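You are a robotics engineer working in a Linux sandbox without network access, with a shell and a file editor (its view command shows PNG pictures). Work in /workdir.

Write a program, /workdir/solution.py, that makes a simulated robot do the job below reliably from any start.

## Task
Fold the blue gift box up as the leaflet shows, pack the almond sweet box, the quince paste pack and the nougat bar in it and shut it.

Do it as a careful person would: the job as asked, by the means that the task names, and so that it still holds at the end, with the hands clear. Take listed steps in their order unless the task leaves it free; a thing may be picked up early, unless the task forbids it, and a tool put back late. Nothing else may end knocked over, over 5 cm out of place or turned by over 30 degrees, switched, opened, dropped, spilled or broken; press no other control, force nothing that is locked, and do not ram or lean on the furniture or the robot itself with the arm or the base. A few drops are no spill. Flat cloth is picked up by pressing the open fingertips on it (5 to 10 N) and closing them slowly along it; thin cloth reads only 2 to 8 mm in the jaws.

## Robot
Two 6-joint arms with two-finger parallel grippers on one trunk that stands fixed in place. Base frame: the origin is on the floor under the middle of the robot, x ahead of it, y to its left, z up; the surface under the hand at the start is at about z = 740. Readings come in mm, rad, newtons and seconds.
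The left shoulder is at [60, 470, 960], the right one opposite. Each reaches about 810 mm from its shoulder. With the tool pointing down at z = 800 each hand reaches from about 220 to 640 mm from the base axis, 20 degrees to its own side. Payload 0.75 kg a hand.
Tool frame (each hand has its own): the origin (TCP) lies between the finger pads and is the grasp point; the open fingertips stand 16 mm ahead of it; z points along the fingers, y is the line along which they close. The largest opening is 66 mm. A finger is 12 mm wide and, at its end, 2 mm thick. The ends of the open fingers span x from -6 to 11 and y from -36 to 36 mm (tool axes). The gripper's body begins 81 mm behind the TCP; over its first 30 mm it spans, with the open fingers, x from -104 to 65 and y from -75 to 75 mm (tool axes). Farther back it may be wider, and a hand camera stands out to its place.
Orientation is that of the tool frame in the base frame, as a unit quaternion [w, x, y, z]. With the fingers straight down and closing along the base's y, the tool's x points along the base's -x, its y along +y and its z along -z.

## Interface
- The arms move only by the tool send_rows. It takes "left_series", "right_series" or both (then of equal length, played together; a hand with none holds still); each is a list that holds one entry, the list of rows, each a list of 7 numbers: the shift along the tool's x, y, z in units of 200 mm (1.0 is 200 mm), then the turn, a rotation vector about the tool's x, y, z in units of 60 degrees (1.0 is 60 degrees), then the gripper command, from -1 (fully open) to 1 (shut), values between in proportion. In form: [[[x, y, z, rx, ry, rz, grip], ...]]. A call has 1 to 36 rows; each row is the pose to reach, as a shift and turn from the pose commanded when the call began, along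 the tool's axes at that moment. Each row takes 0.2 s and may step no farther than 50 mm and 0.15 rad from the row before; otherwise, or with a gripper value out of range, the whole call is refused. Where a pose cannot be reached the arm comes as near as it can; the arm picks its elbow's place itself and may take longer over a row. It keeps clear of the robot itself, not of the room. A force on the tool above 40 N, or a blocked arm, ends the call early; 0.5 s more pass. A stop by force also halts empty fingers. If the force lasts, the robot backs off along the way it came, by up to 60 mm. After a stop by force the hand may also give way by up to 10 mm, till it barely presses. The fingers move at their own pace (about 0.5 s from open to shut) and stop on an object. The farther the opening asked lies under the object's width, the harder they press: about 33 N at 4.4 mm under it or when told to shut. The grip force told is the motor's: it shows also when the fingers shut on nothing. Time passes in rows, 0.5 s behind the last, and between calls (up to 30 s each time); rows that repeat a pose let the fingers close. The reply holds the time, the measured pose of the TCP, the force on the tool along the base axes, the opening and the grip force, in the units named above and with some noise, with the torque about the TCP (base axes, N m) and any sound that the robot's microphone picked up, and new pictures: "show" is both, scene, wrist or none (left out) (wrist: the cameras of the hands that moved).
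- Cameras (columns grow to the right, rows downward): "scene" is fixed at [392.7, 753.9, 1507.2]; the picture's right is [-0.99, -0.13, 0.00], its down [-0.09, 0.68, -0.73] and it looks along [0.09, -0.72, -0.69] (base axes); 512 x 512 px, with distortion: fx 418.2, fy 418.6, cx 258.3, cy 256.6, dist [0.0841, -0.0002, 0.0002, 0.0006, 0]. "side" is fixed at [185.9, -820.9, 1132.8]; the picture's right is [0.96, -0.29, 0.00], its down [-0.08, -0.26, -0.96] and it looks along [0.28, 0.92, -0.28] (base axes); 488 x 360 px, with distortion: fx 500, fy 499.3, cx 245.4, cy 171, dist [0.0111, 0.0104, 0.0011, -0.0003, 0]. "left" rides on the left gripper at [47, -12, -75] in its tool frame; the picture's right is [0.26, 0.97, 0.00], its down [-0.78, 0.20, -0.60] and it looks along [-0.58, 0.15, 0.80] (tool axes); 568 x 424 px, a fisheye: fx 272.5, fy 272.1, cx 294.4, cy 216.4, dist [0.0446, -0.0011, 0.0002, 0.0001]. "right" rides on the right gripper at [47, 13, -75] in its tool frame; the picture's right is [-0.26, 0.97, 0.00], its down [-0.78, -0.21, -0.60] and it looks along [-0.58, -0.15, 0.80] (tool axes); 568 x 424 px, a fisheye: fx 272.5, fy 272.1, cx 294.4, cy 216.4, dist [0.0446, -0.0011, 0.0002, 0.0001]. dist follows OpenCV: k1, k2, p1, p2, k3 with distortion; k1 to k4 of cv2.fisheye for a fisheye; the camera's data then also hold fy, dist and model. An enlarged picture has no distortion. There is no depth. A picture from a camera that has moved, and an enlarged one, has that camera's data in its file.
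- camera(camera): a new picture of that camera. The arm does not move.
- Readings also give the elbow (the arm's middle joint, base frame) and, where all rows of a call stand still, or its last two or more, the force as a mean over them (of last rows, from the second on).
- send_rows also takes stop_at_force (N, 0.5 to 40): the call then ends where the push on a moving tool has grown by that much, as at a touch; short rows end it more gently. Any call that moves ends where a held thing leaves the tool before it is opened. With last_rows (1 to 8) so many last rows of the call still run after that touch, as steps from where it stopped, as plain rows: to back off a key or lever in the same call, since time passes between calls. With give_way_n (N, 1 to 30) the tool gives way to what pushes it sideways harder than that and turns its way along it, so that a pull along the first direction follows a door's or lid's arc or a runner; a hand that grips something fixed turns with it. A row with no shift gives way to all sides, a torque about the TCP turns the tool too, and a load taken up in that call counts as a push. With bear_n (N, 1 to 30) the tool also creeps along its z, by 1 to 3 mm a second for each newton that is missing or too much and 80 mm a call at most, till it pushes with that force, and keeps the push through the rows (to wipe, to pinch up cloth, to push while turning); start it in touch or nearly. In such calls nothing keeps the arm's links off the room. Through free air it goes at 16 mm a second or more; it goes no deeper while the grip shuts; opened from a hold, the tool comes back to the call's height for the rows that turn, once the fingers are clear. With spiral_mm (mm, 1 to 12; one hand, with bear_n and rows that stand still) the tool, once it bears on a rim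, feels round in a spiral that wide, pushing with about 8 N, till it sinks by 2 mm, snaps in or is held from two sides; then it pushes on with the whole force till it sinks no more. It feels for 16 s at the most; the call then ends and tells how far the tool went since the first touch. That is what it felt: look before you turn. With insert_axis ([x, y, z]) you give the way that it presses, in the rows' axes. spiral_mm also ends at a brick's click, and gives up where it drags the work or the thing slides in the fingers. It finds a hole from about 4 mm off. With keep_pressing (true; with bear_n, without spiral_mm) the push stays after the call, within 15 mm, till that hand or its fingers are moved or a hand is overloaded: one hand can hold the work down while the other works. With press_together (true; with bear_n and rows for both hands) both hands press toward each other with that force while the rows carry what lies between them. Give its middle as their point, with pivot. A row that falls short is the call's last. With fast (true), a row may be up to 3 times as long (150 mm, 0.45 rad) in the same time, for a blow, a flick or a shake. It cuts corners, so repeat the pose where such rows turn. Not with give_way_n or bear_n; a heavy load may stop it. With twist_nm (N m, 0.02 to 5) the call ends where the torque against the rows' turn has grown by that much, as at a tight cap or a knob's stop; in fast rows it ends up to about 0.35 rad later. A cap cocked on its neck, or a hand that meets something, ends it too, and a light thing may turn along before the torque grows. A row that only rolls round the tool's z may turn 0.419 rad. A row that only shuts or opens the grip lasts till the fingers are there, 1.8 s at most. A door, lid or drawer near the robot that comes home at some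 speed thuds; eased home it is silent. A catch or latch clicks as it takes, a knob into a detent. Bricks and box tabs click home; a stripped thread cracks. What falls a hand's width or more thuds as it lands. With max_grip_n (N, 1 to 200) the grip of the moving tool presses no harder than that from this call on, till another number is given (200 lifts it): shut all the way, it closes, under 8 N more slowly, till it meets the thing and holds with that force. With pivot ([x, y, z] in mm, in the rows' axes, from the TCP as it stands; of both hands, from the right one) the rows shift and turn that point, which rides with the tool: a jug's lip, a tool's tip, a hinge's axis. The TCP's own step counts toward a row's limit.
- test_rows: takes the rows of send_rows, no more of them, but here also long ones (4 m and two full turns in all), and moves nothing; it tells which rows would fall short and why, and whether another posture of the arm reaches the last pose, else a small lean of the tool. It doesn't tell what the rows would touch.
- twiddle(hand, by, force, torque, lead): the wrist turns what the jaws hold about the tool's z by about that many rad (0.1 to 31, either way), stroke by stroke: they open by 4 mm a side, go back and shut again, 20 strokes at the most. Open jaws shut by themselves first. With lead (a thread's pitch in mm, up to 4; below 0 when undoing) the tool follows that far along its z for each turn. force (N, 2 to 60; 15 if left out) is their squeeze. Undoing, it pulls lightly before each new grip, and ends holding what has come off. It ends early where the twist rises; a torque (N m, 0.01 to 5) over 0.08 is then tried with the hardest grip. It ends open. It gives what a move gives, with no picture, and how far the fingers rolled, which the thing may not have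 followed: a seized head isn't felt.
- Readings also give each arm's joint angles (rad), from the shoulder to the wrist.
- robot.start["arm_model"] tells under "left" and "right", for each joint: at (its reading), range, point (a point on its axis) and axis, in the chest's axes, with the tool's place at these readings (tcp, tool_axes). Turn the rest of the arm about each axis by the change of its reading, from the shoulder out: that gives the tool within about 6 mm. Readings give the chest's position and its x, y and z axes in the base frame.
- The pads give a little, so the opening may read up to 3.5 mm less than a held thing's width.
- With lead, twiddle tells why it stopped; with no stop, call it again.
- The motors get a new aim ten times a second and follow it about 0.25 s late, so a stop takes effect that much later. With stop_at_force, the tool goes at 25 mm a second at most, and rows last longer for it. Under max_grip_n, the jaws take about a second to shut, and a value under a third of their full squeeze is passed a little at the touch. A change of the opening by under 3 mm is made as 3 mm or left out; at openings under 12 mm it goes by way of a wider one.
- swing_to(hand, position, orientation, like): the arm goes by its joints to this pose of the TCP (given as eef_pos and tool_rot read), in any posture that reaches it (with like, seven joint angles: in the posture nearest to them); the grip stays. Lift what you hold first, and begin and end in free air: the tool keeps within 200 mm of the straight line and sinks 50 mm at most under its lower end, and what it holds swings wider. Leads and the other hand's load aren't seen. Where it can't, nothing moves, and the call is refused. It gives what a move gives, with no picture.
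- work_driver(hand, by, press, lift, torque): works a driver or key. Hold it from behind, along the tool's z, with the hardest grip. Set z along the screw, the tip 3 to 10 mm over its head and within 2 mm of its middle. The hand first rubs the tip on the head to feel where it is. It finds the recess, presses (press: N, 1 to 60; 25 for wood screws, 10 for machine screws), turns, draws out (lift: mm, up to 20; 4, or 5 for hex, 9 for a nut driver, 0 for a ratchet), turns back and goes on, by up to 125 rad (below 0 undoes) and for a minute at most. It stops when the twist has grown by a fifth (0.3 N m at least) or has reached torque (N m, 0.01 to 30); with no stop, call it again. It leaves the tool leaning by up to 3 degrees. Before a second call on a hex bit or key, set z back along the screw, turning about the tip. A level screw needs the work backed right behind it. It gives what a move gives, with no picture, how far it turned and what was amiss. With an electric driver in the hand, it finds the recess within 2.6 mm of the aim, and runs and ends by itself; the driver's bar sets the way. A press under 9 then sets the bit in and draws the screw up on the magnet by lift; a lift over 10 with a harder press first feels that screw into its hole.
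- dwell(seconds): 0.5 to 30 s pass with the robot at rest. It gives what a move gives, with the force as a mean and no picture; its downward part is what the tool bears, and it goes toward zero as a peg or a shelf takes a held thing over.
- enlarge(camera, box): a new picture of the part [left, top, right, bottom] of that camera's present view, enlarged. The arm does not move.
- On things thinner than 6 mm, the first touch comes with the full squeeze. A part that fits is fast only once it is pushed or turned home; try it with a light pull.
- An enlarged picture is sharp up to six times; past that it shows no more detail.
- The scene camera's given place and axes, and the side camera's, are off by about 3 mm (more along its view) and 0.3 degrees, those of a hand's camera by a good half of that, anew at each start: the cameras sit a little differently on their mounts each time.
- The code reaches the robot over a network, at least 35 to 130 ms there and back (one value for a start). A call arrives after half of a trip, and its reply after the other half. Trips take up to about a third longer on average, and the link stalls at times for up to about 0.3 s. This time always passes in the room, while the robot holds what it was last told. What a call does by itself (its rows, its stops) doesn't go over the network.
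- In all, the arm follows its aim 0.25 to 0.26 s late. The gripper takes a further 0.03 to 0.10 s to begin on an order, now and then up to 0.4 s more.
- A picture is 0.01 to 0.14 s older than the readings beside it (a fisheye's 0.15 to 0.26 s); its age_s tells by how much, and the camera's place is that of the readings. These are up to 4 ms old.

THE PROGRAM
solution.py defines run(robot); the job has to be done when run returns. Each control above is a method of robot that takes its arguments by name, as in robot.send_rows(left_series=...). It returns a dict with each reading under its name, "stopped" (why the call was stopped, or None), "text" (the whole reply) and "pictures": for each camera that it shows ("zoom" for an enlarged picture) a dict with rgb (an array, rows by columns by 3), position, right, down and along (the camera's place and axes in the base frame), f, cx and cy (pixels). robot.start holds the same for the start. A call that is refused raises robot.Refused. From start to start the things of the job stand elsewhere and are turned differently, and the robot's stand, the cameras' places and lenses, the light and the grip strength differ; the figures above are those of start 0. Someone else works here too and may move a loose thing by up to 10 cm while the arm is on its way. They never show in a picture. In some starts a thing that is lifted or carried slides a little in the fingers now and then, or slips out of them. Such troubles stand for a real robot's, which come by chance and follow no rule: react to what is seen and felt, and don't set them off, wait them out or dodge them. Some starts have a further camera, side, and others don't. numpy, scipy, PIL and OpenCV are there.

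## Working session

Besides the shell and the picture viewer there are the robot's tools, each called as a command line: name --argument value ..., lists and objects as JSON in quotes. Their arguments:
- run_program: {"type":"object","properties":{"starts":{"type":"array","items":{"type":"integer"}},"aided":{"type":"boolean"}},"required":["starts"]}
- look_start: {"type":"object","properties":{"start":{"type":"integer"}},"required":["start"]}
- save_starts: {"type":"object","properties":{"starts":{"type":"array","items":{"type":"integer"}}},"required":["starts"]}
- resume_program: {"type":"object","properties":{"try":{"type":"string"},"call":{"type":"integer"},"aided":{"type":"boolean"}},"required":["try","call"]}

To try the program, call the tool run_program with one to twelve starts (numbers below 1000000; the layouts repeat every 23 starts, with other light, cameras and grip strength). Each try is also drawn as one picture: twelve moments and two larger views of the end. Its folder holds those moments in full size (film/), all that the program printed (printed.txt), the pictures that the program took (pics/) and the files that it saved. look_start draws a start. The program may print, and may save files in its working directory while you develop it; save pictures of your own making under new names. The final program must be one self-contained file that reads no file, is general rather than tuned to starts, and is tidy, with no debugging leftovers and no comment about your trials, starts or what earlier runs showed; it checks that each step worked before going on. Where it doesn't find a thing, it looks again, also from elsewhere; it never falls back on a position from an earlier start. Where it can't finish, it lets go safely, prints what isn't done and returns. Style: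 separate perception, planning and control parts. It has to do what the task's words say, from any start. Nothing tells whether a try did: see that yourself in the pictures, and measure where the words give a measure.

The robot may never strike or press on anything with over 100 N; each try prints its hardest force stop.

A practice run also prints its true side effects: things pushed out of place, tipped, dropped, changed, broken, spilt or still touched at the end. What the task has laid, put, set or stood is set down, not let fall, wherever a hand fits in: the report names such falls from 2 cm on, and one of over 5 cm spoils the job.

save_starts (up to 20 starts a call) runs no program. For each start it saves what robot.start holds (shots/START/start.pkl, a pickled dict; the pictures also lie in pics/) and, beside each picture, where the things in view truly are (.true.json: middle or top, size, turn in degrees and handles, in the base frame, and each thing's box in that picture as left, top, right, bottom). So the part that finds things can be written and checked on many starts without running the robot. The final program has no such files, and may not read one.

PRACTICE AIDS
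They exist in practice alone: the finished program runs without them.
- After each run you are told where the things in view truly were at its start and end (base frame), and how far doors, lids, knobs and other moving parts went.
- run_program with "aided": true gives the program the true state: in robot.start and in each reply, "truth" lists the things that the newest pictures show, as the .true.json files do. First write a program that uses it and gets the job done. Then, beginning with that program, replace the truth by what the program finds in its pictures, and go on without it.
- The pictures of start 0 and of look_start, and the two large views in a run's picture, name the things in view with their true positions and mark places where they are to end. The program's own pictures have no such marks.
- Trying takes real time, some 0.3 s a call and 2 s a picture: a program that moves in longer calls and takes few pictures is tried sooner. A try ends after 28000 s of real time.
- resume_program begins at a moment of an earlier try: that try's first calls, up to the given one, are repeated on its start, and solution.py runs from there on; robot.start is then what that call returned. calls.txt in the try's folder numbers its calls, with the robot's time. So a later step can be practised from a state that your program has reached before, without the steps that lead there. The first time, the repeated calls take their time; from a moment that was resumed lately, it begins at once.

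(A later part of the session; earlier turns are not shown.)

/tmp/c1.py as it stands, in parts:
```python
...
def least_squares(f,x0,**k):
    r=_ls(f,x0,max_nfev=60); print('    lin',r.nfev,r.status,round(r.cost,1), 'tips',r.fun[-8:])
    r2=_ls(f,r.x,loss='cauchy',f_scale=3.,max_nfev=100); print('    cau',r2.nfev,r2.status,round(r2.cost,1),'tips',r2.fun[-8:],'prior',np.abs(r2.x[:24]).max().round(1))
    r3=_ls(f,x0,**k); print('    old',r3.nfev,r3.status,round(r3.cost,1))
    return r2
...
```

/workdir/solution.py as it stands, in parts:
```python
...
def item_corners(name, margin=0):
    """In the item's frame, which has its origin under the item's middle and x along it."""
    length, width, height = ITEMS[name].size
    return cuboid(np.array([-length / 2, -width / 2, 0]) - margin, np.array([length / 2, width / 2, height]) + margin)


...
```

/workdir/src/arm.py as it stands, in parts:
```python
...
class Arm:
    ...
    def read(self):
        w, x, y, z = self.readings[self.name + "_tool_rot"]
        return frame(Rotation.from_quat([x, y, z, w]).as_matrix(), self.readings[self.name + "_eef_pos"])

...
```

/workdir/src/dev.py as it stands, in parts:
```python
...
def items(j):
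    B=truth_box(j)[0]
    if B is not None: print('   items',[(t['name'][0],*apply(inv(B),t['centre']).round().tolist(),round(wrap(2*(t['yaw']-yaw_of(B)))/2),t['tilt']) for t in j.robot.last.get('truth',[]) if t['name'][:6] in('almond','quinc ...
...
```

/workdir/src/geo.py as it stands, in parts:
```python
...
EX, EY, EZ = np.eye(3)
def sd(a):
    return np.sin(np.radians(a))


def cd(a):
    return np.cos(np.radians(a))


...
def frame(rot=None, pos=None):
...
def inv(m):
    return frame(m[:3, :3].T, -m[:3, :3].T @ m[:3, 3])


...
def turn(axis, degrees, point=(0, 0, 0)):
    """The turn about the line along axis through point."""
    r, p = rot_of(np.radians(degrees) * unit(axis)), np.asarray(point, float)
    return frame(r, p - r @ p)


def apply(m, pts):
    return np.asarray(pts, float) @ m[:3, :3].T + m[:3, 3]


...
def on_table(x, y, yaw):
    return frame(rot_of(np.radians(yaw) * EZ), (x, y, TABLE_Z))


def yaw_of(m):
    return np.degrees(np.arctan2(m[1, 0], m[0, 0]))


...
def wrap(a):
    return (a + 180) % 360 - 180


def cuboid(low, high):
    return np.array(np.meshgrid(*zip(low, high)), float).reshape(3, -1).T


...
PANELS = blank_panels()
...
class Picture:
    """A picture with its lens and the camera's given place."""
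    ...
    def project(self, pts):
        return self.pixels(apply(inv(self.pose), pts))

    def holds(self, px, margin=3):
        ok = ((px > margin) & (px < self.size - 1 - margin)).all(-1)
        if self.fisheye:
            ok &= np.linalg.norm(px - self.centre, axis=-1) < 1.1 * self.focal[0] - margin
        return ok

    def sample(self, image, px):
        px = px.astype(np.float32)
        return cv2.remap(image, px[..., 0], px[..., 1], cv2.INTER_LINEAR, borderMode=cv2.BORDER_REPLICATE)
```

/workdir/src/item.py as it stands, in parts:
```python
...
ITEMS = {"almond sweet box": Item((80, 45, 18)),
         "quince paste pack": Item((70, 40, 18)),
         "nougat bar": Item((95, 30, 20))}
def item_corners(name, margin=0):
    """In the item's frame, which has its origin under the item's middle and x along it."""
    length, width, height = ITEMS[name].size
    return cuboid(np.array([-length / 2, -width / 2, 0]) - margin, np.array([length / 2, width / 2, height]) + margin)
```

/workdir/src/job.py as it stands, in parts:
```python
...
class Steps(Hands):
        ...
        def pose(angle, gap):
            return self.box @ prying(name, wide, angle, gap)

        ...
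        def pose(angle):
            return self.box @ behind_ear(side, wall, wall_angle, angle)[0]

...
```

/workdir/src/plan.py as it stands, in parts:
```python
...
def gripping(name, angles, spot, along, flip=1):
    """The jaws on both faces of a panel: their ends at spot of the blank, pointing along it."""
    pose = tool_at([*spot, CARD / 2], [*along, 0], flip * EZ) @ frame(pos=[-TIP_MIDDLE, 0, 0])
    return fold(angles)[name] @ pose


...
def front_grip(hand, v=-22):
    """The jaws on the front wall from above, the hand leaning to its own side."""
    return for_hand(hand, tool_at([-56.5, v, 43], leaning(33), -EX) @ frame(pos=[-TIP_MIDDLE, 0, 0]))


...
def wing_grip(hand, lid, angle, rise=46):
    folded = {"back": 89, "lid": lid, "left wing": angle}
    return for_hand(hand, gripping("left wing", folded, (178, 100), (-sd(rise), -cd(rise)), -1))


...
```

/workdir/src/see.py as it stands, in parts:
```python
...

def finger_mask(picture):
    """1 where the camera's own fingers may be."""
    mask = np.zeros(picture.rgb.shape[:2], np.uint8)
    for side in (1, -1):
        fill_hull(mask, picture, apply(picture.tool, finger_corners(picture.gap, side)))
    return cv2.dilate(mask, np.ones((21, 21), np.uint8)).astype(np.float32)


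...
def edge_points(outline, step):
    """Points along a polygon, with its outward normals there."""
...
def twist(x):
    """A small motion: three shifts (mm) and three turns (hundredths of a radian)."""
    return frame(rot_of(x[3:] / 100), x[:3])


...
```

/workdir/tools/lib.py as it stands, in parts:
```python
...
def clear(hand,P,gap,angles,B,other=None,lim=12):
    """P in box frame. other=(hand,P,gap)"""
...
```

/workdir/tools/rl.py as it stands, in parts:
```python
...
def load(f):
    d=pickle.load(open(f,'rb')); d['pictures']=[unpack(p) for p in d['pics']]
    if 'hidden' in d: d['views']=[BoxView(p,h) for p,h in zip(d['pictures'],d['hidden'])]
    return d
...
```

```bash
cd /workdir; sed -n 707,716p runs/070_start2/calls.txt; sed -n 707,713p runs/069_start2/calls.txt; cat > /tmp/a.py <<'E'
import pickle
for r in('069','070'):
    n,st,arms,start,rd=pickle.load(open(f'runs/{r}_start2/state_0707.pkl','rb')); print({k:round(float(st['angles'][k]),1) for k in('lid','tuck','left wing','right wing')},st['box'][:2,3])
E
python3 /tmp/a.py
```

```text
707 1540.9 s camera
708 1551.1 s send_rows
709 1551.9 s send_rows
710 1552.9 s send_rows
711 1553.9 s send_rows
712 1554.9 s send_rows
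713 1556.7 s send_rows
714 1562.9 s send_rows
715 1566.0 s send_rows
716 1567.4 s send_rows
707 1540.8 s camera
708 1550.2 s send_rows
709 1551.2 s send_rows
710 1553.0 s send_rows
711 1559.3 s send_rows
712 1562.3 s send_rows
713 1564.1 s send_rows
{'lid': -24.5, 'tuck': 7.9, 'left wing': 51.3, 'right wing': 95.7} [339.37251308 108.09307298]
{'lid': -25.8, 'tuck': 7.5, 'left wing': 51.8, 'right wing': 96.0} [337.77436851 108.72753598]
```

View /workdir/runs/070_start2/film.png

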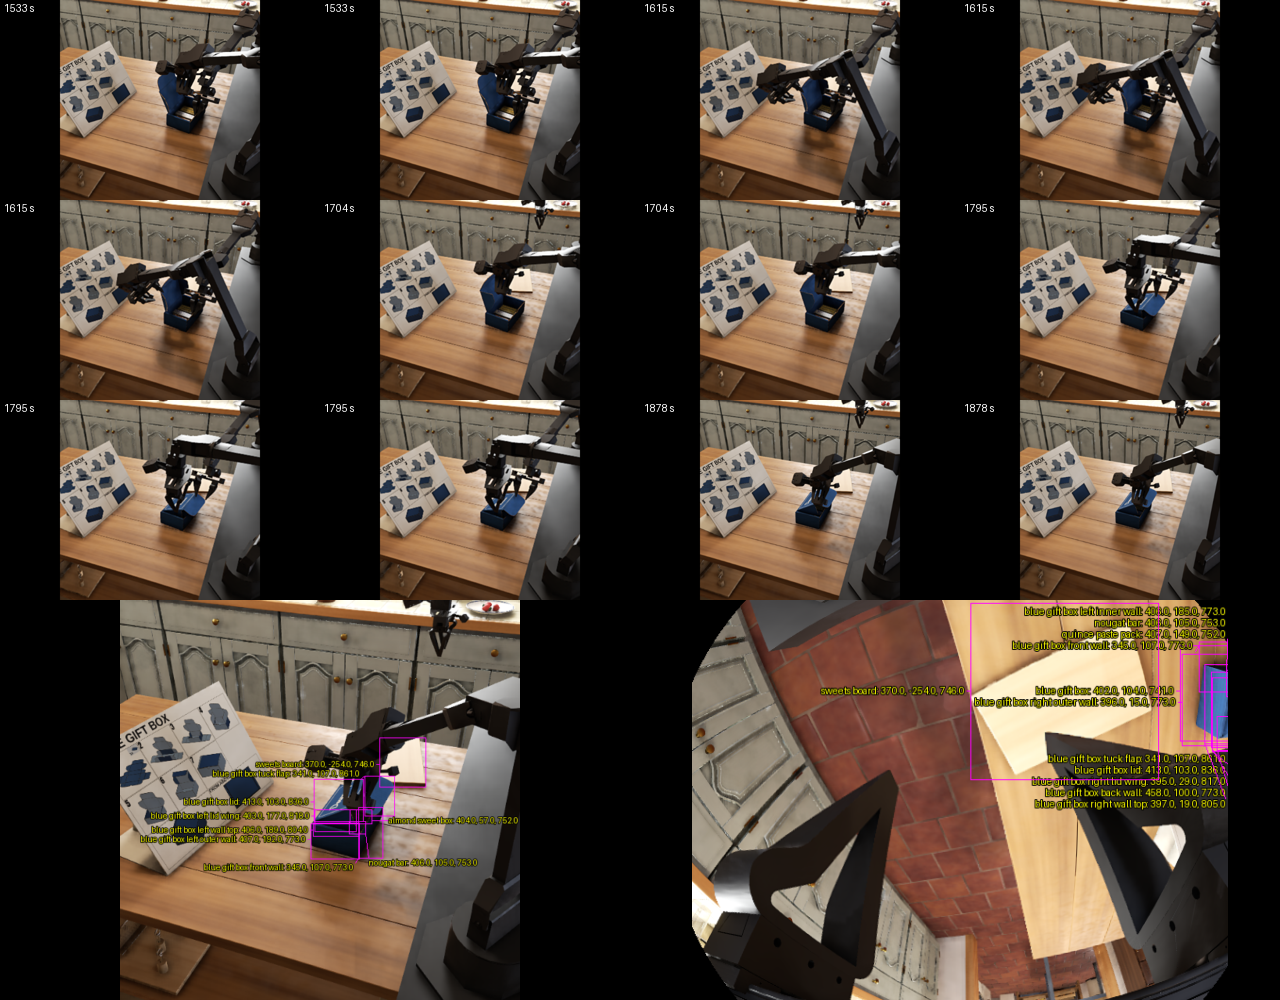

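```bash
cd /workdir && sed -n 20,80p tools/lib.py
```

```text
_W=np.array([(36*np.cos(a),36*np.sin(a),z) for a in _a for z in np.arange(-96,-240,-10)])
def parts(gap,hand):
    s=SIDE[hand]; cy=(-25,0) if s>0 else (0,25)
    return {'f+':_F+[0,gap/2,0],'f-':_F*[1,-1,1]-[0,gap/2,0],'rail':_box((-22,22),(-76,76),(-96,-72)),'cam':_box((35,58),cy,(-95,-72)),'hous':_box((-125,-70),(-22,22),(-135,-90)),'wrist':_W}
def poly_d(o,P):
    a=o; b=np.roll(o,-1,0); d=b-a; t=np.clip(((P[:,None]-a)*d).sum(-1)/np.maximum((d*d).sum(-1),1e-9),0,1)
    dist=np.linalg.norm(P[:,None]-a-t[...,None]*d,axis=-1).min(1)
    c=((a[:,1]>P[:,None,1])!=(b[:,1]>P[:,None,1]))&(P[:,None,0]<a[:,0]+(P[:,None,1]-a[:,1])*d[:,0]/np.where(d[:,1]==0,1e-9,d[:,1]))
    return np.where(c.sum(1)%2==1,0,dist)
def short(n): return ''.join(w[0] for w in n.split()).upper() if ' ' in n else n
def clear(hand,P,gap,angles,B,other=None,lim=12):
    """P in box frame. other=(hand,P,gap)"""
    out=[]; F=fold(angles); W=B@P; q=CH[hand].posture(W); ok=CH[hand].reaches(W,q); pts=CH[hand].links(q)[1]
    G={k:apply(P,v) for k,v in parts(gap,hand).items()}
    G['fore']=apply(inv(B),np.array([pts[2]*s+pts[4]*(1-s) for s in np.linspace(0,1,15)]))
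    for k,X in G.items():
        r=32 if k=='fore' else 0
        if X[:,2].min()-r<lim: out.append('%s/table %.0f'%(k,X[:,2].min()-r))
        Xw=apply(B,X); d=np.linalg.norm(np.stack([np.maximum(Xw[:,0]-PLAT[0],0),np.maximum(Xw[:,2]-PLAT[1],0)]),axis=0).min()-r
        if d<25: out.append('%s/plat %.0f'%(k,d))
        for n,(_,_,_,o) in PANELS.items():
            L=apply(inv(F[n]),X); near=(np.abs(L[:,2]-1.5)<lim+2+r)&(L[:,:2]>o.min(0)-lim-r).all(1)&(L[:,:2]<o.max(0)+lim+r).all(1)
            if near.any():
                L=L[near]; d=np.hypot(poly_d(o,L[:,:2]),L[:,2]-1.5).min()-1.5-r
                if d<lim and (np.abs(F[n]-np.eye(4)).max()>1e-6): out.append('%s/%s %.0f'%(k,short(n),d))
    if other:
        from scipy.spatial import cKDTree
        for k2,v in parts(other[2],other[0]).items():
            t=cKDTree(apply(other[1],v))
            for k,X in G.items():
                d=t.query(X)[0].min()-(32 if k=='fore' else 0)
                if d<30: out.append('%s/O%s %.0f'%(k,k2,d))
    return ('' if ok else 'UNREACH ')+'q%s r%.0f '%(np.degrees(q).round().astype(int),np.linalg.norm(pts[4]-pts[1]))+' '.join(out)
PLAT=(150,890)
```

```bash
cd /workdir && cat > /tmp/a.py <<'E'
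exec(open('/workdir/tools/lib.py').read())
B=on_table(340,104,-12)
A={n:90 for n in PANELS if n!='floor'}
def tg(lid,tuck,az=55,spot=(262.4,49),d=16):
    inw=-np.array([cd(az),sd(az)]); return gripping("tuck",{"back":89,"lid":lid,"tuck":tuck},np.array(spot)+d*inw,inw)
H=('right',front_grip('right'),3)
for az,spot,d,lw in((55,(262.4,49),16,50),(55,(262.4,49),16,0),(40,(262.4,45),12,50),(25,(262.4,40),6,50)):
  print(az,spot,lw)
  for t in(10,60,80,104):
    print('  ',t,clear('left',tg(-22,t,az,spot,d),3,{**A,'lid':-22,'tuck':t,'left wing':lw},B,H))
print('wing after tuck')
for rise in(46,35):
  for k in((-28,0),(-17,50),(-16,96)):
    print('  ',rise,k,clear('left',wing_grip('left',*k,rise),3,{**A,'lid':k[0],'tuck':50,'left wing':k[1]},B,H))
E
python3 /tmp/a.py
```

```text
55 (262.4, 49) 50
   10 q[22 34 81 59 76 85] r498 f+/tuck -1 f-/tuck 3
   60 q[ 25  19 114  91  46  13] r379 f+/tuck -1 f-/tuck 2
   80 q[ 27  20 123 117  49 -27] r341 f+/tuck -1 f+/LW 4 f-/tuck 1
   104 q[ 28  27 127 136  66 -65] r321 f+/tuck -1 f+/LW -1 f-/tuck -0 rail/LW 5
55 (262.4, 49) 0
   10 q[22 34 81 59 76 85] r498 f+/tuck -1 f-/tuck 3
   60 q[ 25  19 114  91  46  13] r379 f+/tuck -1 f-/tuck 2
   80 q[ 27  20 123 117  49 -27] r341 f+/tuck -1 f-/tuck 1
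   104 q[ 28  27 127 136  66 -65] r321 f+/tuck -1 f-/tuck -0
40 (262.4, 45) 50
   10 q[26 35 72 43 79 98] r523 f+/tuck -1 f-/tuck 3
   60 q[ 32  12 116  80  27  29] r372 f+/tuck -1 f-/tuck 2
   80 q[ 34  13 127 137  31 -39] r322 f+/tuck -1 f-/tuck 1
   104 q[ 37  24 133 162  61 -77] r294 f+/tuck -1 f+/LW 8 f-/tuck 0
25 (262.4, 40) 50
   10 q[ 31  38  60  28  87 109] r552 f+/tuck -1 f-/tuck 3
   60 q[ 40   9 114  26  15  86] r380 f+/tuck -1 f-/tuck 2
   80 q[  44   10  127 -170   18  -82] r321 f+/tuck -1 f-/tuck 1
   104 q[  48   22  135 -168   59  -91] r287 f+/tuck -1 f-/tuck 0 cam/Ocam 26
wing after tuck
   46 (-28, 0) q[ 18  44  75  47  87 -86] r515 f+/LW 2 f-/LW -1
   46 (-17, 50) q[ 30  14 114  39  32 -48] r378 f+/LW 1 f-/LW -1
   46 (-16, 96) q[ 50  17 108 -31  41  64] r403 f+/LW -0 f-/tuck 10 f-/LW 0 rail/tuck 11
   35 (-28, 0) q[ 15  44  81  57  85 -93] r497 f+/LW 2 f-/LW -1
   35 (-17, 50) q[ 29  13 123  72  24 -80] r341 f+/LW 1 f-/LW -1
   35 (-16, 96) q[ 54  16 115 -54  35  88] r374 f+/LW -0 f-/LW 0 rail/Ocam 27 cam/Ocam 24
```

```bash
cd /workdir
python3 - <<'E'
__name__='m'
exec(open('/workdir/tools/rl.py').read())
ims=[]
for f in 'far_0535 close_0539 hand_0550 far_0566 close_0570 hand_0579 far_0596 close_0600 hand_0610'.split():
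    d=load(f'runs/067_start2/{f}.pkl'); p=d['pictures'][0]; im=p.rgb[...,::-1].copy()
    for n,(m,t) in d['items'].items():
        c=item_corners(n); c=c[c[:,2]>1][[0,1,3,2]]
        for x,y in p.project(apply(m,c)): cv2.circle(im,(int(x),int(y)),2,(0,0,255),-1)
    ims.append(im)
cv2.imwrite('view/m.png',cv2.resize(np.vstack([np.hstack(ims[i:i+3]) for i in(0,3,6)]),None,fx=.85,fy=.85,interpolation=cv2.INTER_AREA))
E
```

```text
(no output)
```

View /workdir/view/m.png

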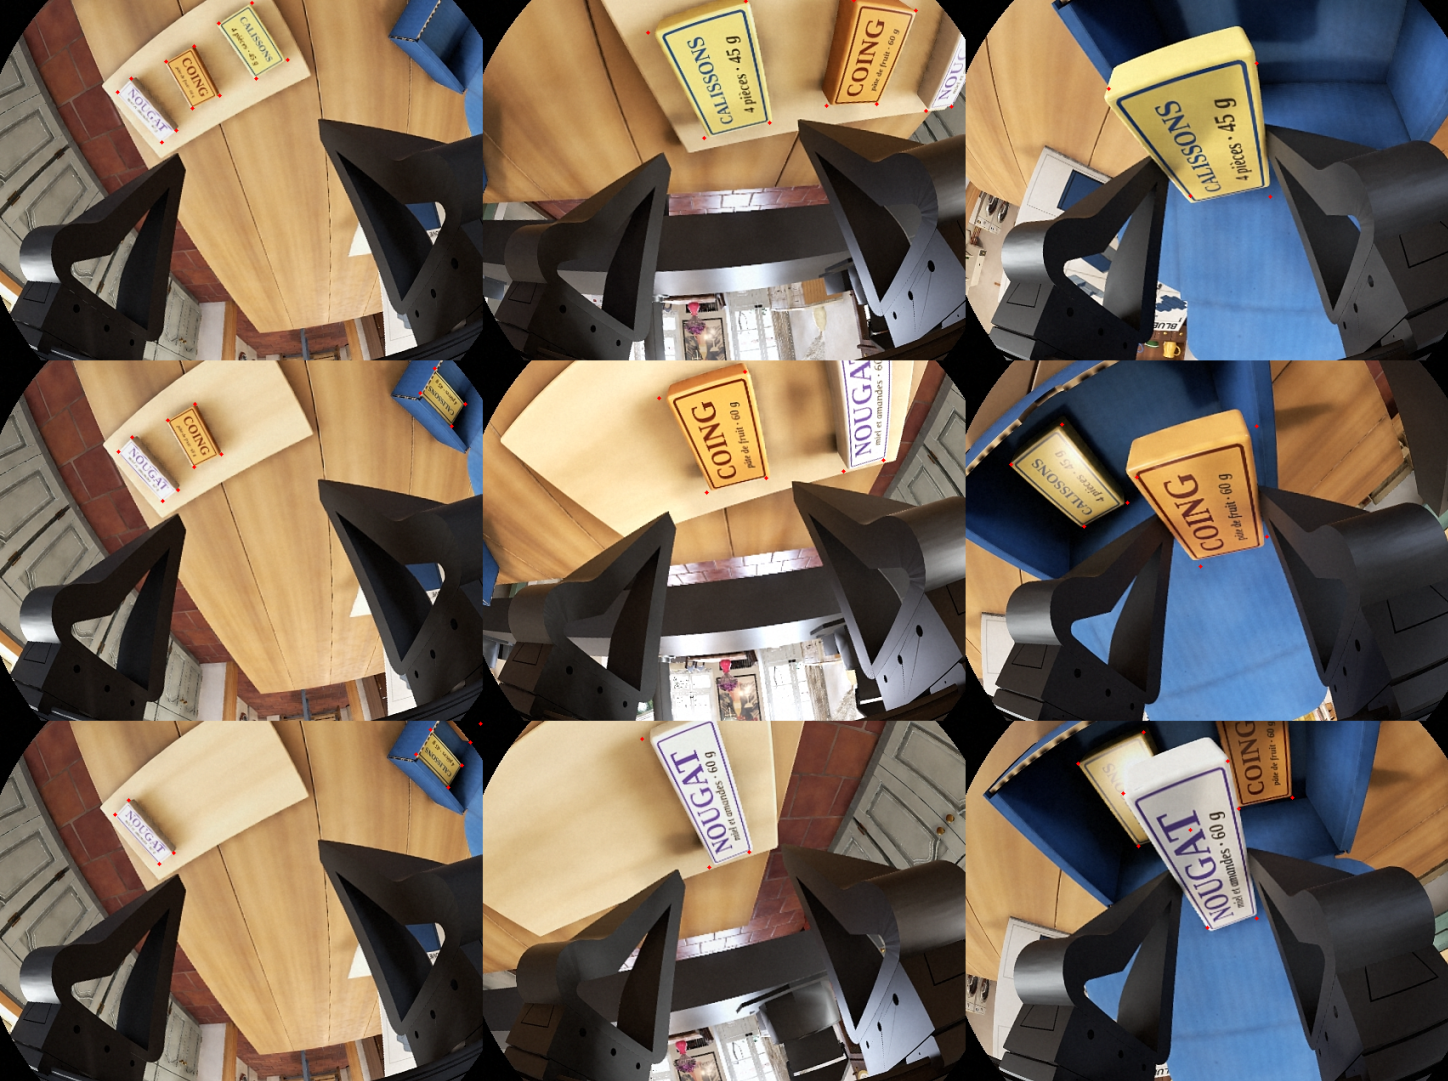

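```bash
cd /workdir && python3 - <<'E'
__name__='m'
exec(open('/workdir/tools/rl.py').read())
ims=[]
for f,n in [('far_0535',0),('far_0535',1),('far_0535',2),('close_0539',0),('close_0570',1),('close_0600',2)]:
    d=load(f'runs/067_start2/{f}.pkl'); p=d['pictures'][0]; n=list(ITEMS)[n]; m=d['items'][n][0]; L,W,H=ITEMS[n].size
    x,y=np.meshgrid(np.arange(-60,60,.25),np.arange(-35,35,.25)); im=p.sample(p.rgb,p.project(apply(m,np.stack([x,y,x*0+H],-1))))
    g=im[...,1].astype(np.float32); ink=1-g/cv2.morphologyEx(g,cv2.MORPH_CLOSE,np.ones((21,21))).clip(1)
    from scipy.signal import find_peaks
    a=np.percentile(ink[140-40:140+40],25,axis=0); b=np.percentile(ink[:,240-100:240+100],25,axis=1)
    print(f,n,[(x[0,k],round(float(a[k]),2)) for k in find_peaks(a,height=.1,distance=8)[0]],[(y[k,0],round(float(b[k]),2)) for k in find_peaks(b,height=.1,distance=8)[0]],np.median(im[110:170,140:340].reshape(-1,3),0))
    ims.append(im[...,::-1])
cv2.imwrite('view/m.png',np.vstack([np.hstack(ims[i:i+3]) for i in(0,3)]))
E
```

```text
far_0535 almond sweet box [(np.float64(-41.75), 0.14), (np.float64(-37.75), 0.4), (np.float64(36.0), 0.25)] [(np.float64(-21.25), 0.42), (np.float64(0.75), 0.11), (np.float64(16.25), 0.38), (np.float64(21.25), 0.13)] [227. 219. 137.]
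far_0535 quince paste pack [(np.float64(-36.0), 0.11), (np.float64(-32.5), 0.41), (np.float64(32.0), 0.37)] [(np.float64(-19.0), 0.37), (np.float64(-11.25), 0.13), (np.float64(-1.5), 0.15), (np.float64(7.25), 0.17), (np.float64(14.0), 0.31), (np.float64(19.5), 0.51)] [229. 176.  98.]
far_0535 nougat bar [(np.float64(-8.25), 0.11), (np.float64(29.5), 0.12)] [] [226. 220. 227.]
close_0539 almond sweet box [(np.float64(-37.75), 0.51), (np.float64(36.25), 0.69), (np.float64(44.0), 0.2)] [(np.float64(-20.75), 0.71), (np.float64(17.0), 0.65)] [234. 221. 137.]
close_0570 quince paste pack [(np.float64(-32.75), 0.6), (np.float64(31.75), 0.83), (np.float64(39.25), 0.29)] [(np.float64(-23.0), 0.1), (np.float64(-19.25), 0.75), (np.float64(-10.75), 0.11), (np.float64(-1.5), 0.1), (np.float64(7.75), 0.18), (np.float64(14.25), 0.77)] [253. 195.  99.]
close_0600 nougat bar [(np.float64(-45.0), 0.24), (np.float64(-27.5), 0.12), (np.float64(-21.75), 0.11), (np.float64(-8.0), 0.12), (np.float64(29.0), 0.12), (np.float64(43.25), 0.55)] [(np.float64(-15.25), 0.54), (np.float64(-10.75), 0.13), (np.float64(-8.75), 0.2), (np.float64(9.75), 0.5), (np.float64(12.75), 0.2)] [234. 231. 231.]
```

View /workdir/view/m.png

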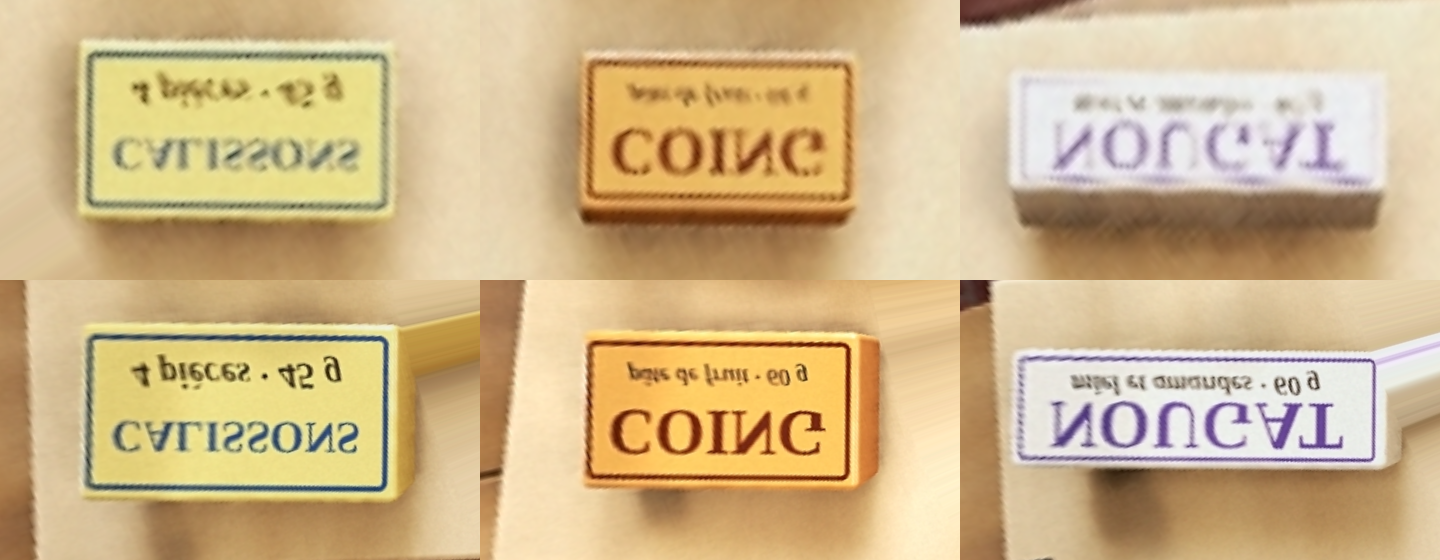

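```bash
cd /workdir && cat > src/item.py <<'E'


# ---------------------------------------------------------------- perception: the sweets
# Each has a label on top: lettering inside a dark line. tint is log(red / green), log(green / blue) of its paper.
Item = namedtuple("Item", "size tint")
ITEMS = {"almond sweet box": Item((80, 45, 18), (0.04, 0.47)),
         "quince paste pack": Item((70, 40, 18), (0.26, 0.62)),
         "nougat bar": Item((95, 30, 20), (0.02, 0.0))}
LINE = np.array([0.925, 0.834])  # the shares of an item's length and width that the line encloses


def item_corners(name, margin=0):
    """In the item's frame, which has its origin under the item's middle and x along it."""
    length, width, height = ITEMS[name].size
    return cuboid(np.array([-length / 2, -width / 2, 0]) - margin, np.array([length / 2, width / 2, height]) + margin)


def label_maps(picture, plane, half, scale=1.0):
    """What a picture shows on a plane, so far round its origin: the strength of fine dark strokes, the
    paper's tint, and where the view is clear."""
    ticks = np.arange(-half, half + 0.01, scale)
    px = picture.project(apply(plane, np.stack([*np.meshgrid(ticks, ticks), np.zeros(2 * ticks.shape)], -1)))
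    rgb = picture.sample(cv2.GaussianBlur(picture.rgb.astype(np.float32), (3, 3), 0.5), px)
    paper = cv2.morphologyEx(rgb, cv2.MORPH_CLOSE, np.ones(2 * (2 * int(2.5 / scale) + 1,))) + 12
    clear = picture.holds(px) & (picture.sample(finger_mask(picture, 5), px) < 0.5)
    return (1 - (rgb[..., 1] + 12) / paper[..., 1]) * clear, np.log(paper[..., :2] / paper[..., 1:]), clear


def spot_item(picture, name, place, reach, yaws=range(0, 180, 3)):
    """Searches round a place, in the plane of its label, for an item. Returns a score (0 to 1) and its place."""
    (length, width, height), tint = ITEMS[name]
    x, y = (LINE * (length, width) / 2).round().astype(int)
    half = int(reach + x + 12)
    ink, tints, _ = label_maps(picture, place @ frame(pos=height * EZ), half)
    alike = np.exp(-np.square((tints - tint) / (0.22, 0.32)).sum(-1) / 2)
    maps, best = np.dstack([np.minimum(ink, 0.4), alike]).astype(np.float32), (0, place)
    for yaw in yaws:
        turning = cv2.getRotationMatrix2D((half, half), yaw, 1)
        ink, alike = cv2.split(cv2.warpAffine(maps, turning, maps.shape[:2]))
        along, across = cv2.blur(ink, (2 * x - 7, 1)), cv2.blur(ink, (1, 2 * y - 5))
        score = np.minimum(cv2.blur(ink, (2 * x - 15, 2 * y - 9)) / 0.08, 1) * cv2.blur(alike, (2 * x - 1, 2 * y - 1))
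        for line, axis, at in ((along, 0, y), (along, 0, -y), (across, 1, x), (across, 1, -x)):
            ridge = cv2.dilate(line, np.ones((3, 1) if axis == 0 else (1, 5))) - np.roll(line, 3 * np.sign(-at), axis)
            score *= np.roll(0.55 + 0.45 * np.clip(ridge / 0.15, 0, 1), -at, axis)
        _, top, _, at = cv2.minMaxLoc(cv2.GaussianBlur(score, (5, 3), 1))
        if top > best[0]:
            best = (top, place @ turn(EZ, yaw) @ frame(pos=[at[0] - half, at[1] - half, 0]))
    return best


def fit_item(picture, name, guess, tilting=1.0):
    """An item's pose from its label's line, and the share of that line which fits. It may tilt by
    about so many degrees from the guess."""
    length, width, height = ITEMS[name].size
    x, y = LINE * (length, width) / 2
    points, normals = map(np.array, zip(*edge_points(np.array([(x, y), (-x, y), (-x, -y), (x, -y)]), 2.5)))
    straight = (np.abs(points) < (x - 2, y - 2)).any(1)
    points, normals = (np.c_[a[straight], np.zeros(straight.sum())] for a in (points, normals))
    green, hidden = picture.rgb[..., 1].astype(np.float32) + 12, finger_mask(picture, 1)
    label, spread = guess @ frame(pos=height * EZ), np.array([10, 10, 5, 1.75 * tilting, 1.75 * tilting, 15])
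    state, t = np.zeros(6), np.arange(-9, 9.01, 0.25)
    for reach in (5, 4, 3, 2, 1.5):
        lines = apply(label @ twist(state), points[:, None] + t[:, None] * normals[:, None])
        px = picture.project(lines)
        value = cv2.GaussianBlur(picture.sample(green, px), (5, 1), 1)
        ink = 1 - value / cv2.morphologyEx(value, cv2.MORPH_CLOSE, np.ones((1, 15)))
        peaks = (ink > 0.1) & (ink >= cv2.dilate(ink, np.ones((1, 7)))) & (np.abs(t) <= reach)
        i, k = np.arange(len(points)), np.argmax(np.where(peaks, np.minimum(ink, 0.3) - 0.03 * np.abs(t - 1), -1), axis=1)
        showing = picture.holds(px[i, k]) & (picture.sample(hidden, px)[i, k] < 0.5)
        found = peaks[i, k] & showing
        eye, rays = picture.pose[:3, 3], lines[i, k][found] - picture.pose[:3, 3]

        def misfit(s):
            back = inv(label @ twist(s))
            start, ways = apply(back, eye), rays @ back[:3, :3].T
            return np.r_[((start - ways * start[2] / ways[:, 2:] - points[found]) * normals[found]).sum(1), s / spread]

        state = least_squares(misfit, state, loss="cauchy", f_scale=reach / 4, max_nfev=15).x
    fitting = (np.abs(misfit(state)[:-6]) < 0.7).sum()
    return label @ twist(state) @ frame(pos=-height * EZ), fitting / max(showing.sum(), 0.7 * len(points))
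E
python3 - <<'E'
s=open('/workdir/src/see.py').read()
s=s.replace('''def finger_mask(picture):
    """1 where the camera's own fingers may be."""''','''def finger_mask(picture, margin=21):
    """1 where the camera's own fingers may be."""''').replace("cv2.dilate(mask, np.ones((21, 21), np.uint8))","cv2.dilate(mask, np.ones((margin, margin), np.uint8))")
open('/workdir/src/see.py','w').write(s)
E
cat > tools/it0.py <<'E'
exec(open('/workdir/tools/rl.py').read().split("if __name__")[0])
import json
from multiprocessing import Pool
cv2.setNumThreads(1)
def one(n):
    S=pickle.load(open(f'/workdir/shots/{n}/start.pkl','rb')); p=Picture(S['pictures']['right']); w,x,y,z=S['right_tool_rot']
    p.tool=frame(Rotation.from_quat([x,y,z,w]).as_matrix(),S['right_eef_pos']); p.gap=66
    T={}
    for f in glob.glob(f'/workdir/shots/{n}/pics/*.true.json'):
        d=json.load(open(f)); T.update({t['name']:t for t in (d if isinstance(d,list) else d['things'])})
    out=''
    for name in ITEMS:
        m=frame(pos=[0,0,12])@on_table(*T[name]['centre'][:2],T[name]['yaw']); px=p.project(apply(m,item_corners(name)))
        vis=p.holds(px,15).all() and (p.sample(finger_mask(p),px[None])<.5).all()
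        s,q=spot_item(p,name,frame(pos=[450,-210,752]),230); _,sh=fit_item(p,name,q)
        e=np.linalg.norm((q-m)[:2,3]); out+=f' | {"V" if vis else "-"} {s:.2f} {sh:.2f} e{e:4.0f} y{wrap(2*(yaw_of(q)-yaw_of(m)))/2:3.0f}'
    return f'{n:2d}'+out
t=time.time(); print('\n'.join(Pool(2).map(one,range(23)))); print(time.time()-t)
E
python3 tools/it0.py
```

```text
 0 | V 0.14 0.72 e  87 y -6 | V 0.23 0.57 e  16 y  3 | - 0.05 0.11 e  34 y-88
 1 | - 0.05 0.05 e  18 y  4 | V 0.11 0.29 e  22 y  4 | V 0.10 0.04 e 338 y-57
 2 | V 0.89 1.00 e  12 y  0 | V 0.74 0.72 e  18 y -3 | - 0.25 0.32 e  19 y -1
 3 | V 0.10 0.62 e  94 y -6 | V 0.30 0.59 e  15 y  3 | - 0.09 0.09 e  20 y  2
 4 | - 0.16 0.96 e  19 y  0 | V 0.24 0.53 e  19 y  0 | V 0.06 0.48 e 183 y -7
 5 | V 0.24 0.76 e  86 y-10 | V 0.33 0.60 e   5 y -1 | - 0.06 0.09 e 269 y 82
 6 | V 0.10 0.40 e  10 y-90 | V 0.11 0.22 e  22 y  0 | V 0.11 0.04 e 268 y  5
 7 | V 0.29 0.41 e  54 y -5 | V 0.47 0.50 e  36 y  4 | V 0.21 0.22 e  33 y  3
 8 | V 0.27 0.93 e  88 y -9 | V 0.65 0.82 e   5 y  0 | V 0.25 0.22 e  11 y -1
 9 | V 0.38 0.89 e  18 y  3 | V 0.40 0.57 e  14 y  3 | - 0.19 0.20 e  24 y  5
10 | V 0.33 0.84 e  80 y-12 | V 0.44 0.87 e  12 y -3 | V 0.30 0.22 e  19 y -4
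11 | V 0.42 0.86 e  85 y-12 | V 0.63 0.62 e  14 y -3 | - 0.15 0.39 e 101 y-13
12 | V 0.15 0.59 e 105 y -6 | V 0.28 0.57 e  16 y  0 | V 0.21 0.27 e  18 y  2
13 | V 0.15 0.15 e 164 y  3 | V 0.49 0.90 e  21 y  3 | - 0.40 0.33 e  15 y  2
14 | - 0.06 0.36 e 166 y -1 | V 0.05 0.03 e  28 y -1 | V 0.14 0.45 e   8 y -2
15 | V 0.21 0.64 e  78 y -8 | V 0.42 0.75 e  14 y  4 | V 0.20 0.18 e  23 y  3
16 | V 0.20 0.64 e  76 y -7 | V 0.37 0.65 e  18 y  2 | V 0.11 0.23 e  23 y  1
17 | V 0.36 0.86 e  32 y -4 | - 0.63 0.93 e  34 y -1 | - 0.36 0.27 e  38 y  1
18 | - 0.17 0.78 e  91 y-13 | V 0.35 0.71 e   8 y -4 | V 0.13 0.12 e  16 y -5
19 | V 0.08 0.35 e 149 y  1 | V 0.24 0.41 e  29 y -2 | V 0.26 0.40 e  14 y  0
20 | V 0.09 0.62 e  77 y -3 | V 0.22 0.43 e  26 y  6 | V 0.15 0.39 e  23 y  8
21 | V 0.08 0.16 e 176 y  5 | V 0.16 0.44 e  29 y  2 | V 0.15 0.27 e  30 y  4
22 | V 0.13 0.54 e  69 y-15 | V 0.25 0.46 e  22 y -3 | V 0.12 0.05 e 322 y  5
24.41143488883972
```

```bash
cd /workdir && python3 - <<'E'
import cv2,numpy as np
ims=[cv2.imread(f'shots/{n}/pics/000_right.png')[0:170,130:440] for n in range(20)]
cv2.imwrite('view/m.png',np.vstack([np.hstack(ims[i:i+5]) for i in range(0,20,5)]))
E
```

```text
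(no output)
```

View /workdir/view/m.png

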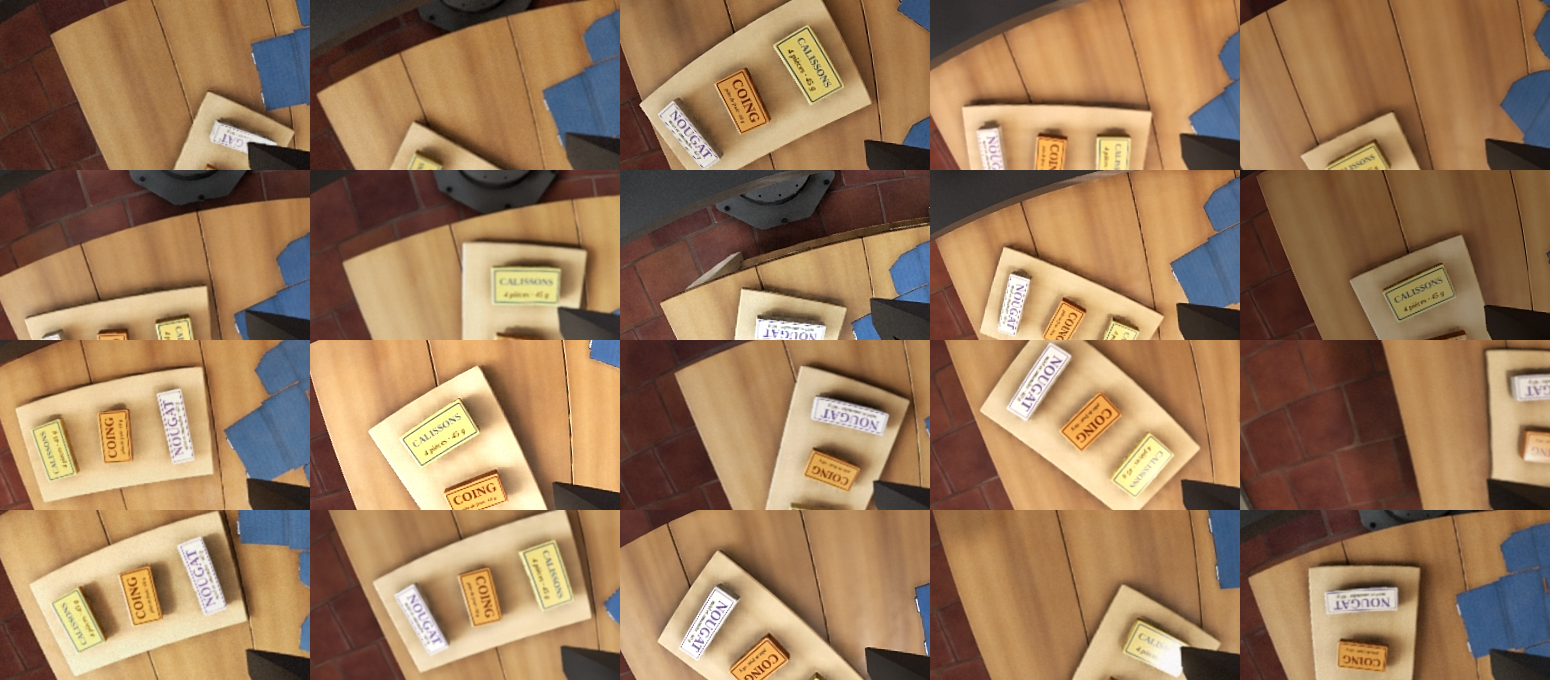

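```bash
cd /workdir && cat > tools/it0.py <<'E'
exec(open('/workdir/tools/rl.py').read().split("if __name__")[0])
import json
from multiprocessing import Pool
cv2.setNumThreads(1)
def prep(n):
    S=pickle.load(open(f'/workdir/shots/{n}/start.pkl','rb')); p=Picture(S['pictures']['right']); w,x,y,z=S['right_tool_rot']
    p.tool=frame(Rotation.from_quat([x,y,z,w]).as_matrix(),S['right_eef_pos']); p.gap=66
    d=json.load(open(f'/workdir/shots/{n}/pics/000_right.true.json')); T={t['name']:t for t in (d if isinstance(d,list) else d['things'])}
    M={k:frame(pos=[0,0,12])@on_table(*T[k]['centre'][:2],T[k]['yaw']) for k in ITEMS if k in T}; P=p.pose.copy(); rel=inv(P)@p.tool
    key=[k for k in next(iter(T.values())) if 'box' in k][0]
    def res(x):
        p.pose=P@twist(x); o=[x[:3]/6,x[3:]/20]
        for k,m in M.items():
            px=p.project(apply(m,item_corners(k))); b=np.r_[px.min(0),px.max(0)]; o.append(np.clip(b,0,[568,424]*2)-T[k][key])
        return np.concatenate(o)
    res(least_squares(res,np.zeros(6)).x); p.tool=p.pose@rel
    return p,M
def one(n):
    p,M=prep(n); out=''
    for name in ITEMS:
        s,q=spot_item(p,name,frame(pos=[450,-210,752]),230); _,sh=fit_item(p,name,q)
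        if name not in M: out+=f' | x {s:.2f} {sh:.2f}'+' '*22; continue
        m=M[name]; px=p.project(apply(m,item_corners(name)))
        vis=p.holds(px,5).all() and (p.sample(finger_mask(p,5),px[None])<.5).all()
        t=np.median(label_maps(p,m@frame(pos=[0,0,18]),10)[1].reshape(-1,2),0)
        e=np.linalg.norm((q-m)[:2,3]); out+=f' | {"V" if vis else "-"} {s:.2f} {sh:.2f} e{e:4.0f} y{wrap(2*(yaw_of(q)-yaw_of(m)))/2:3.0f} {t[0]:5.2f} {t[1]:5.2f}'
    return f'{n:2d}'+out
if __name__=='__main__':
    t=time.time(); print('\n'.join(Pool(2).map(one,range(23)))); print(time.time()-t)
E
python3 tools/it0.py
```

```text
multiprocessing.pool.RemoteTraceback: 
"""
Traceback (most recent call last):
  File "/workdir/tools/it0.py", line 19, in one
    p,M=prep(n); out=''
        ~~~~^^^
  File "/workdir/tools/it0.py", line 16, in prep
    res(least_squares(res,np.zeros(6)).x); p.tool=p.pose@rel
        ~~~~~~~~~~~~~^^^^^^^^^^^^^^^^^
  File "/workdir/tools/it0.py", line 14, in res
    px=p.project(apply(m,item_corners(k))); b=np.r_[px.min(0),px.max(0)]; o.append(np.clip(b,0,[568,424]*2)-T[k][key])
                                                                                                            ~~~~^^^^^
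KeyError: 'box'
"""

The above exception was the direct cause of the following exception:

Traceback (most recent call last):
  File "/workdir/tools/it0.py", line 29, in <module>
    t=time.time(); print('\n'.join(Pool(2).map(one,range(23)))); print(time.time()-t)
                                   ~~~~~~~~~~~^^^^^^^^^^^^^^^
KeyError: 'box'
```

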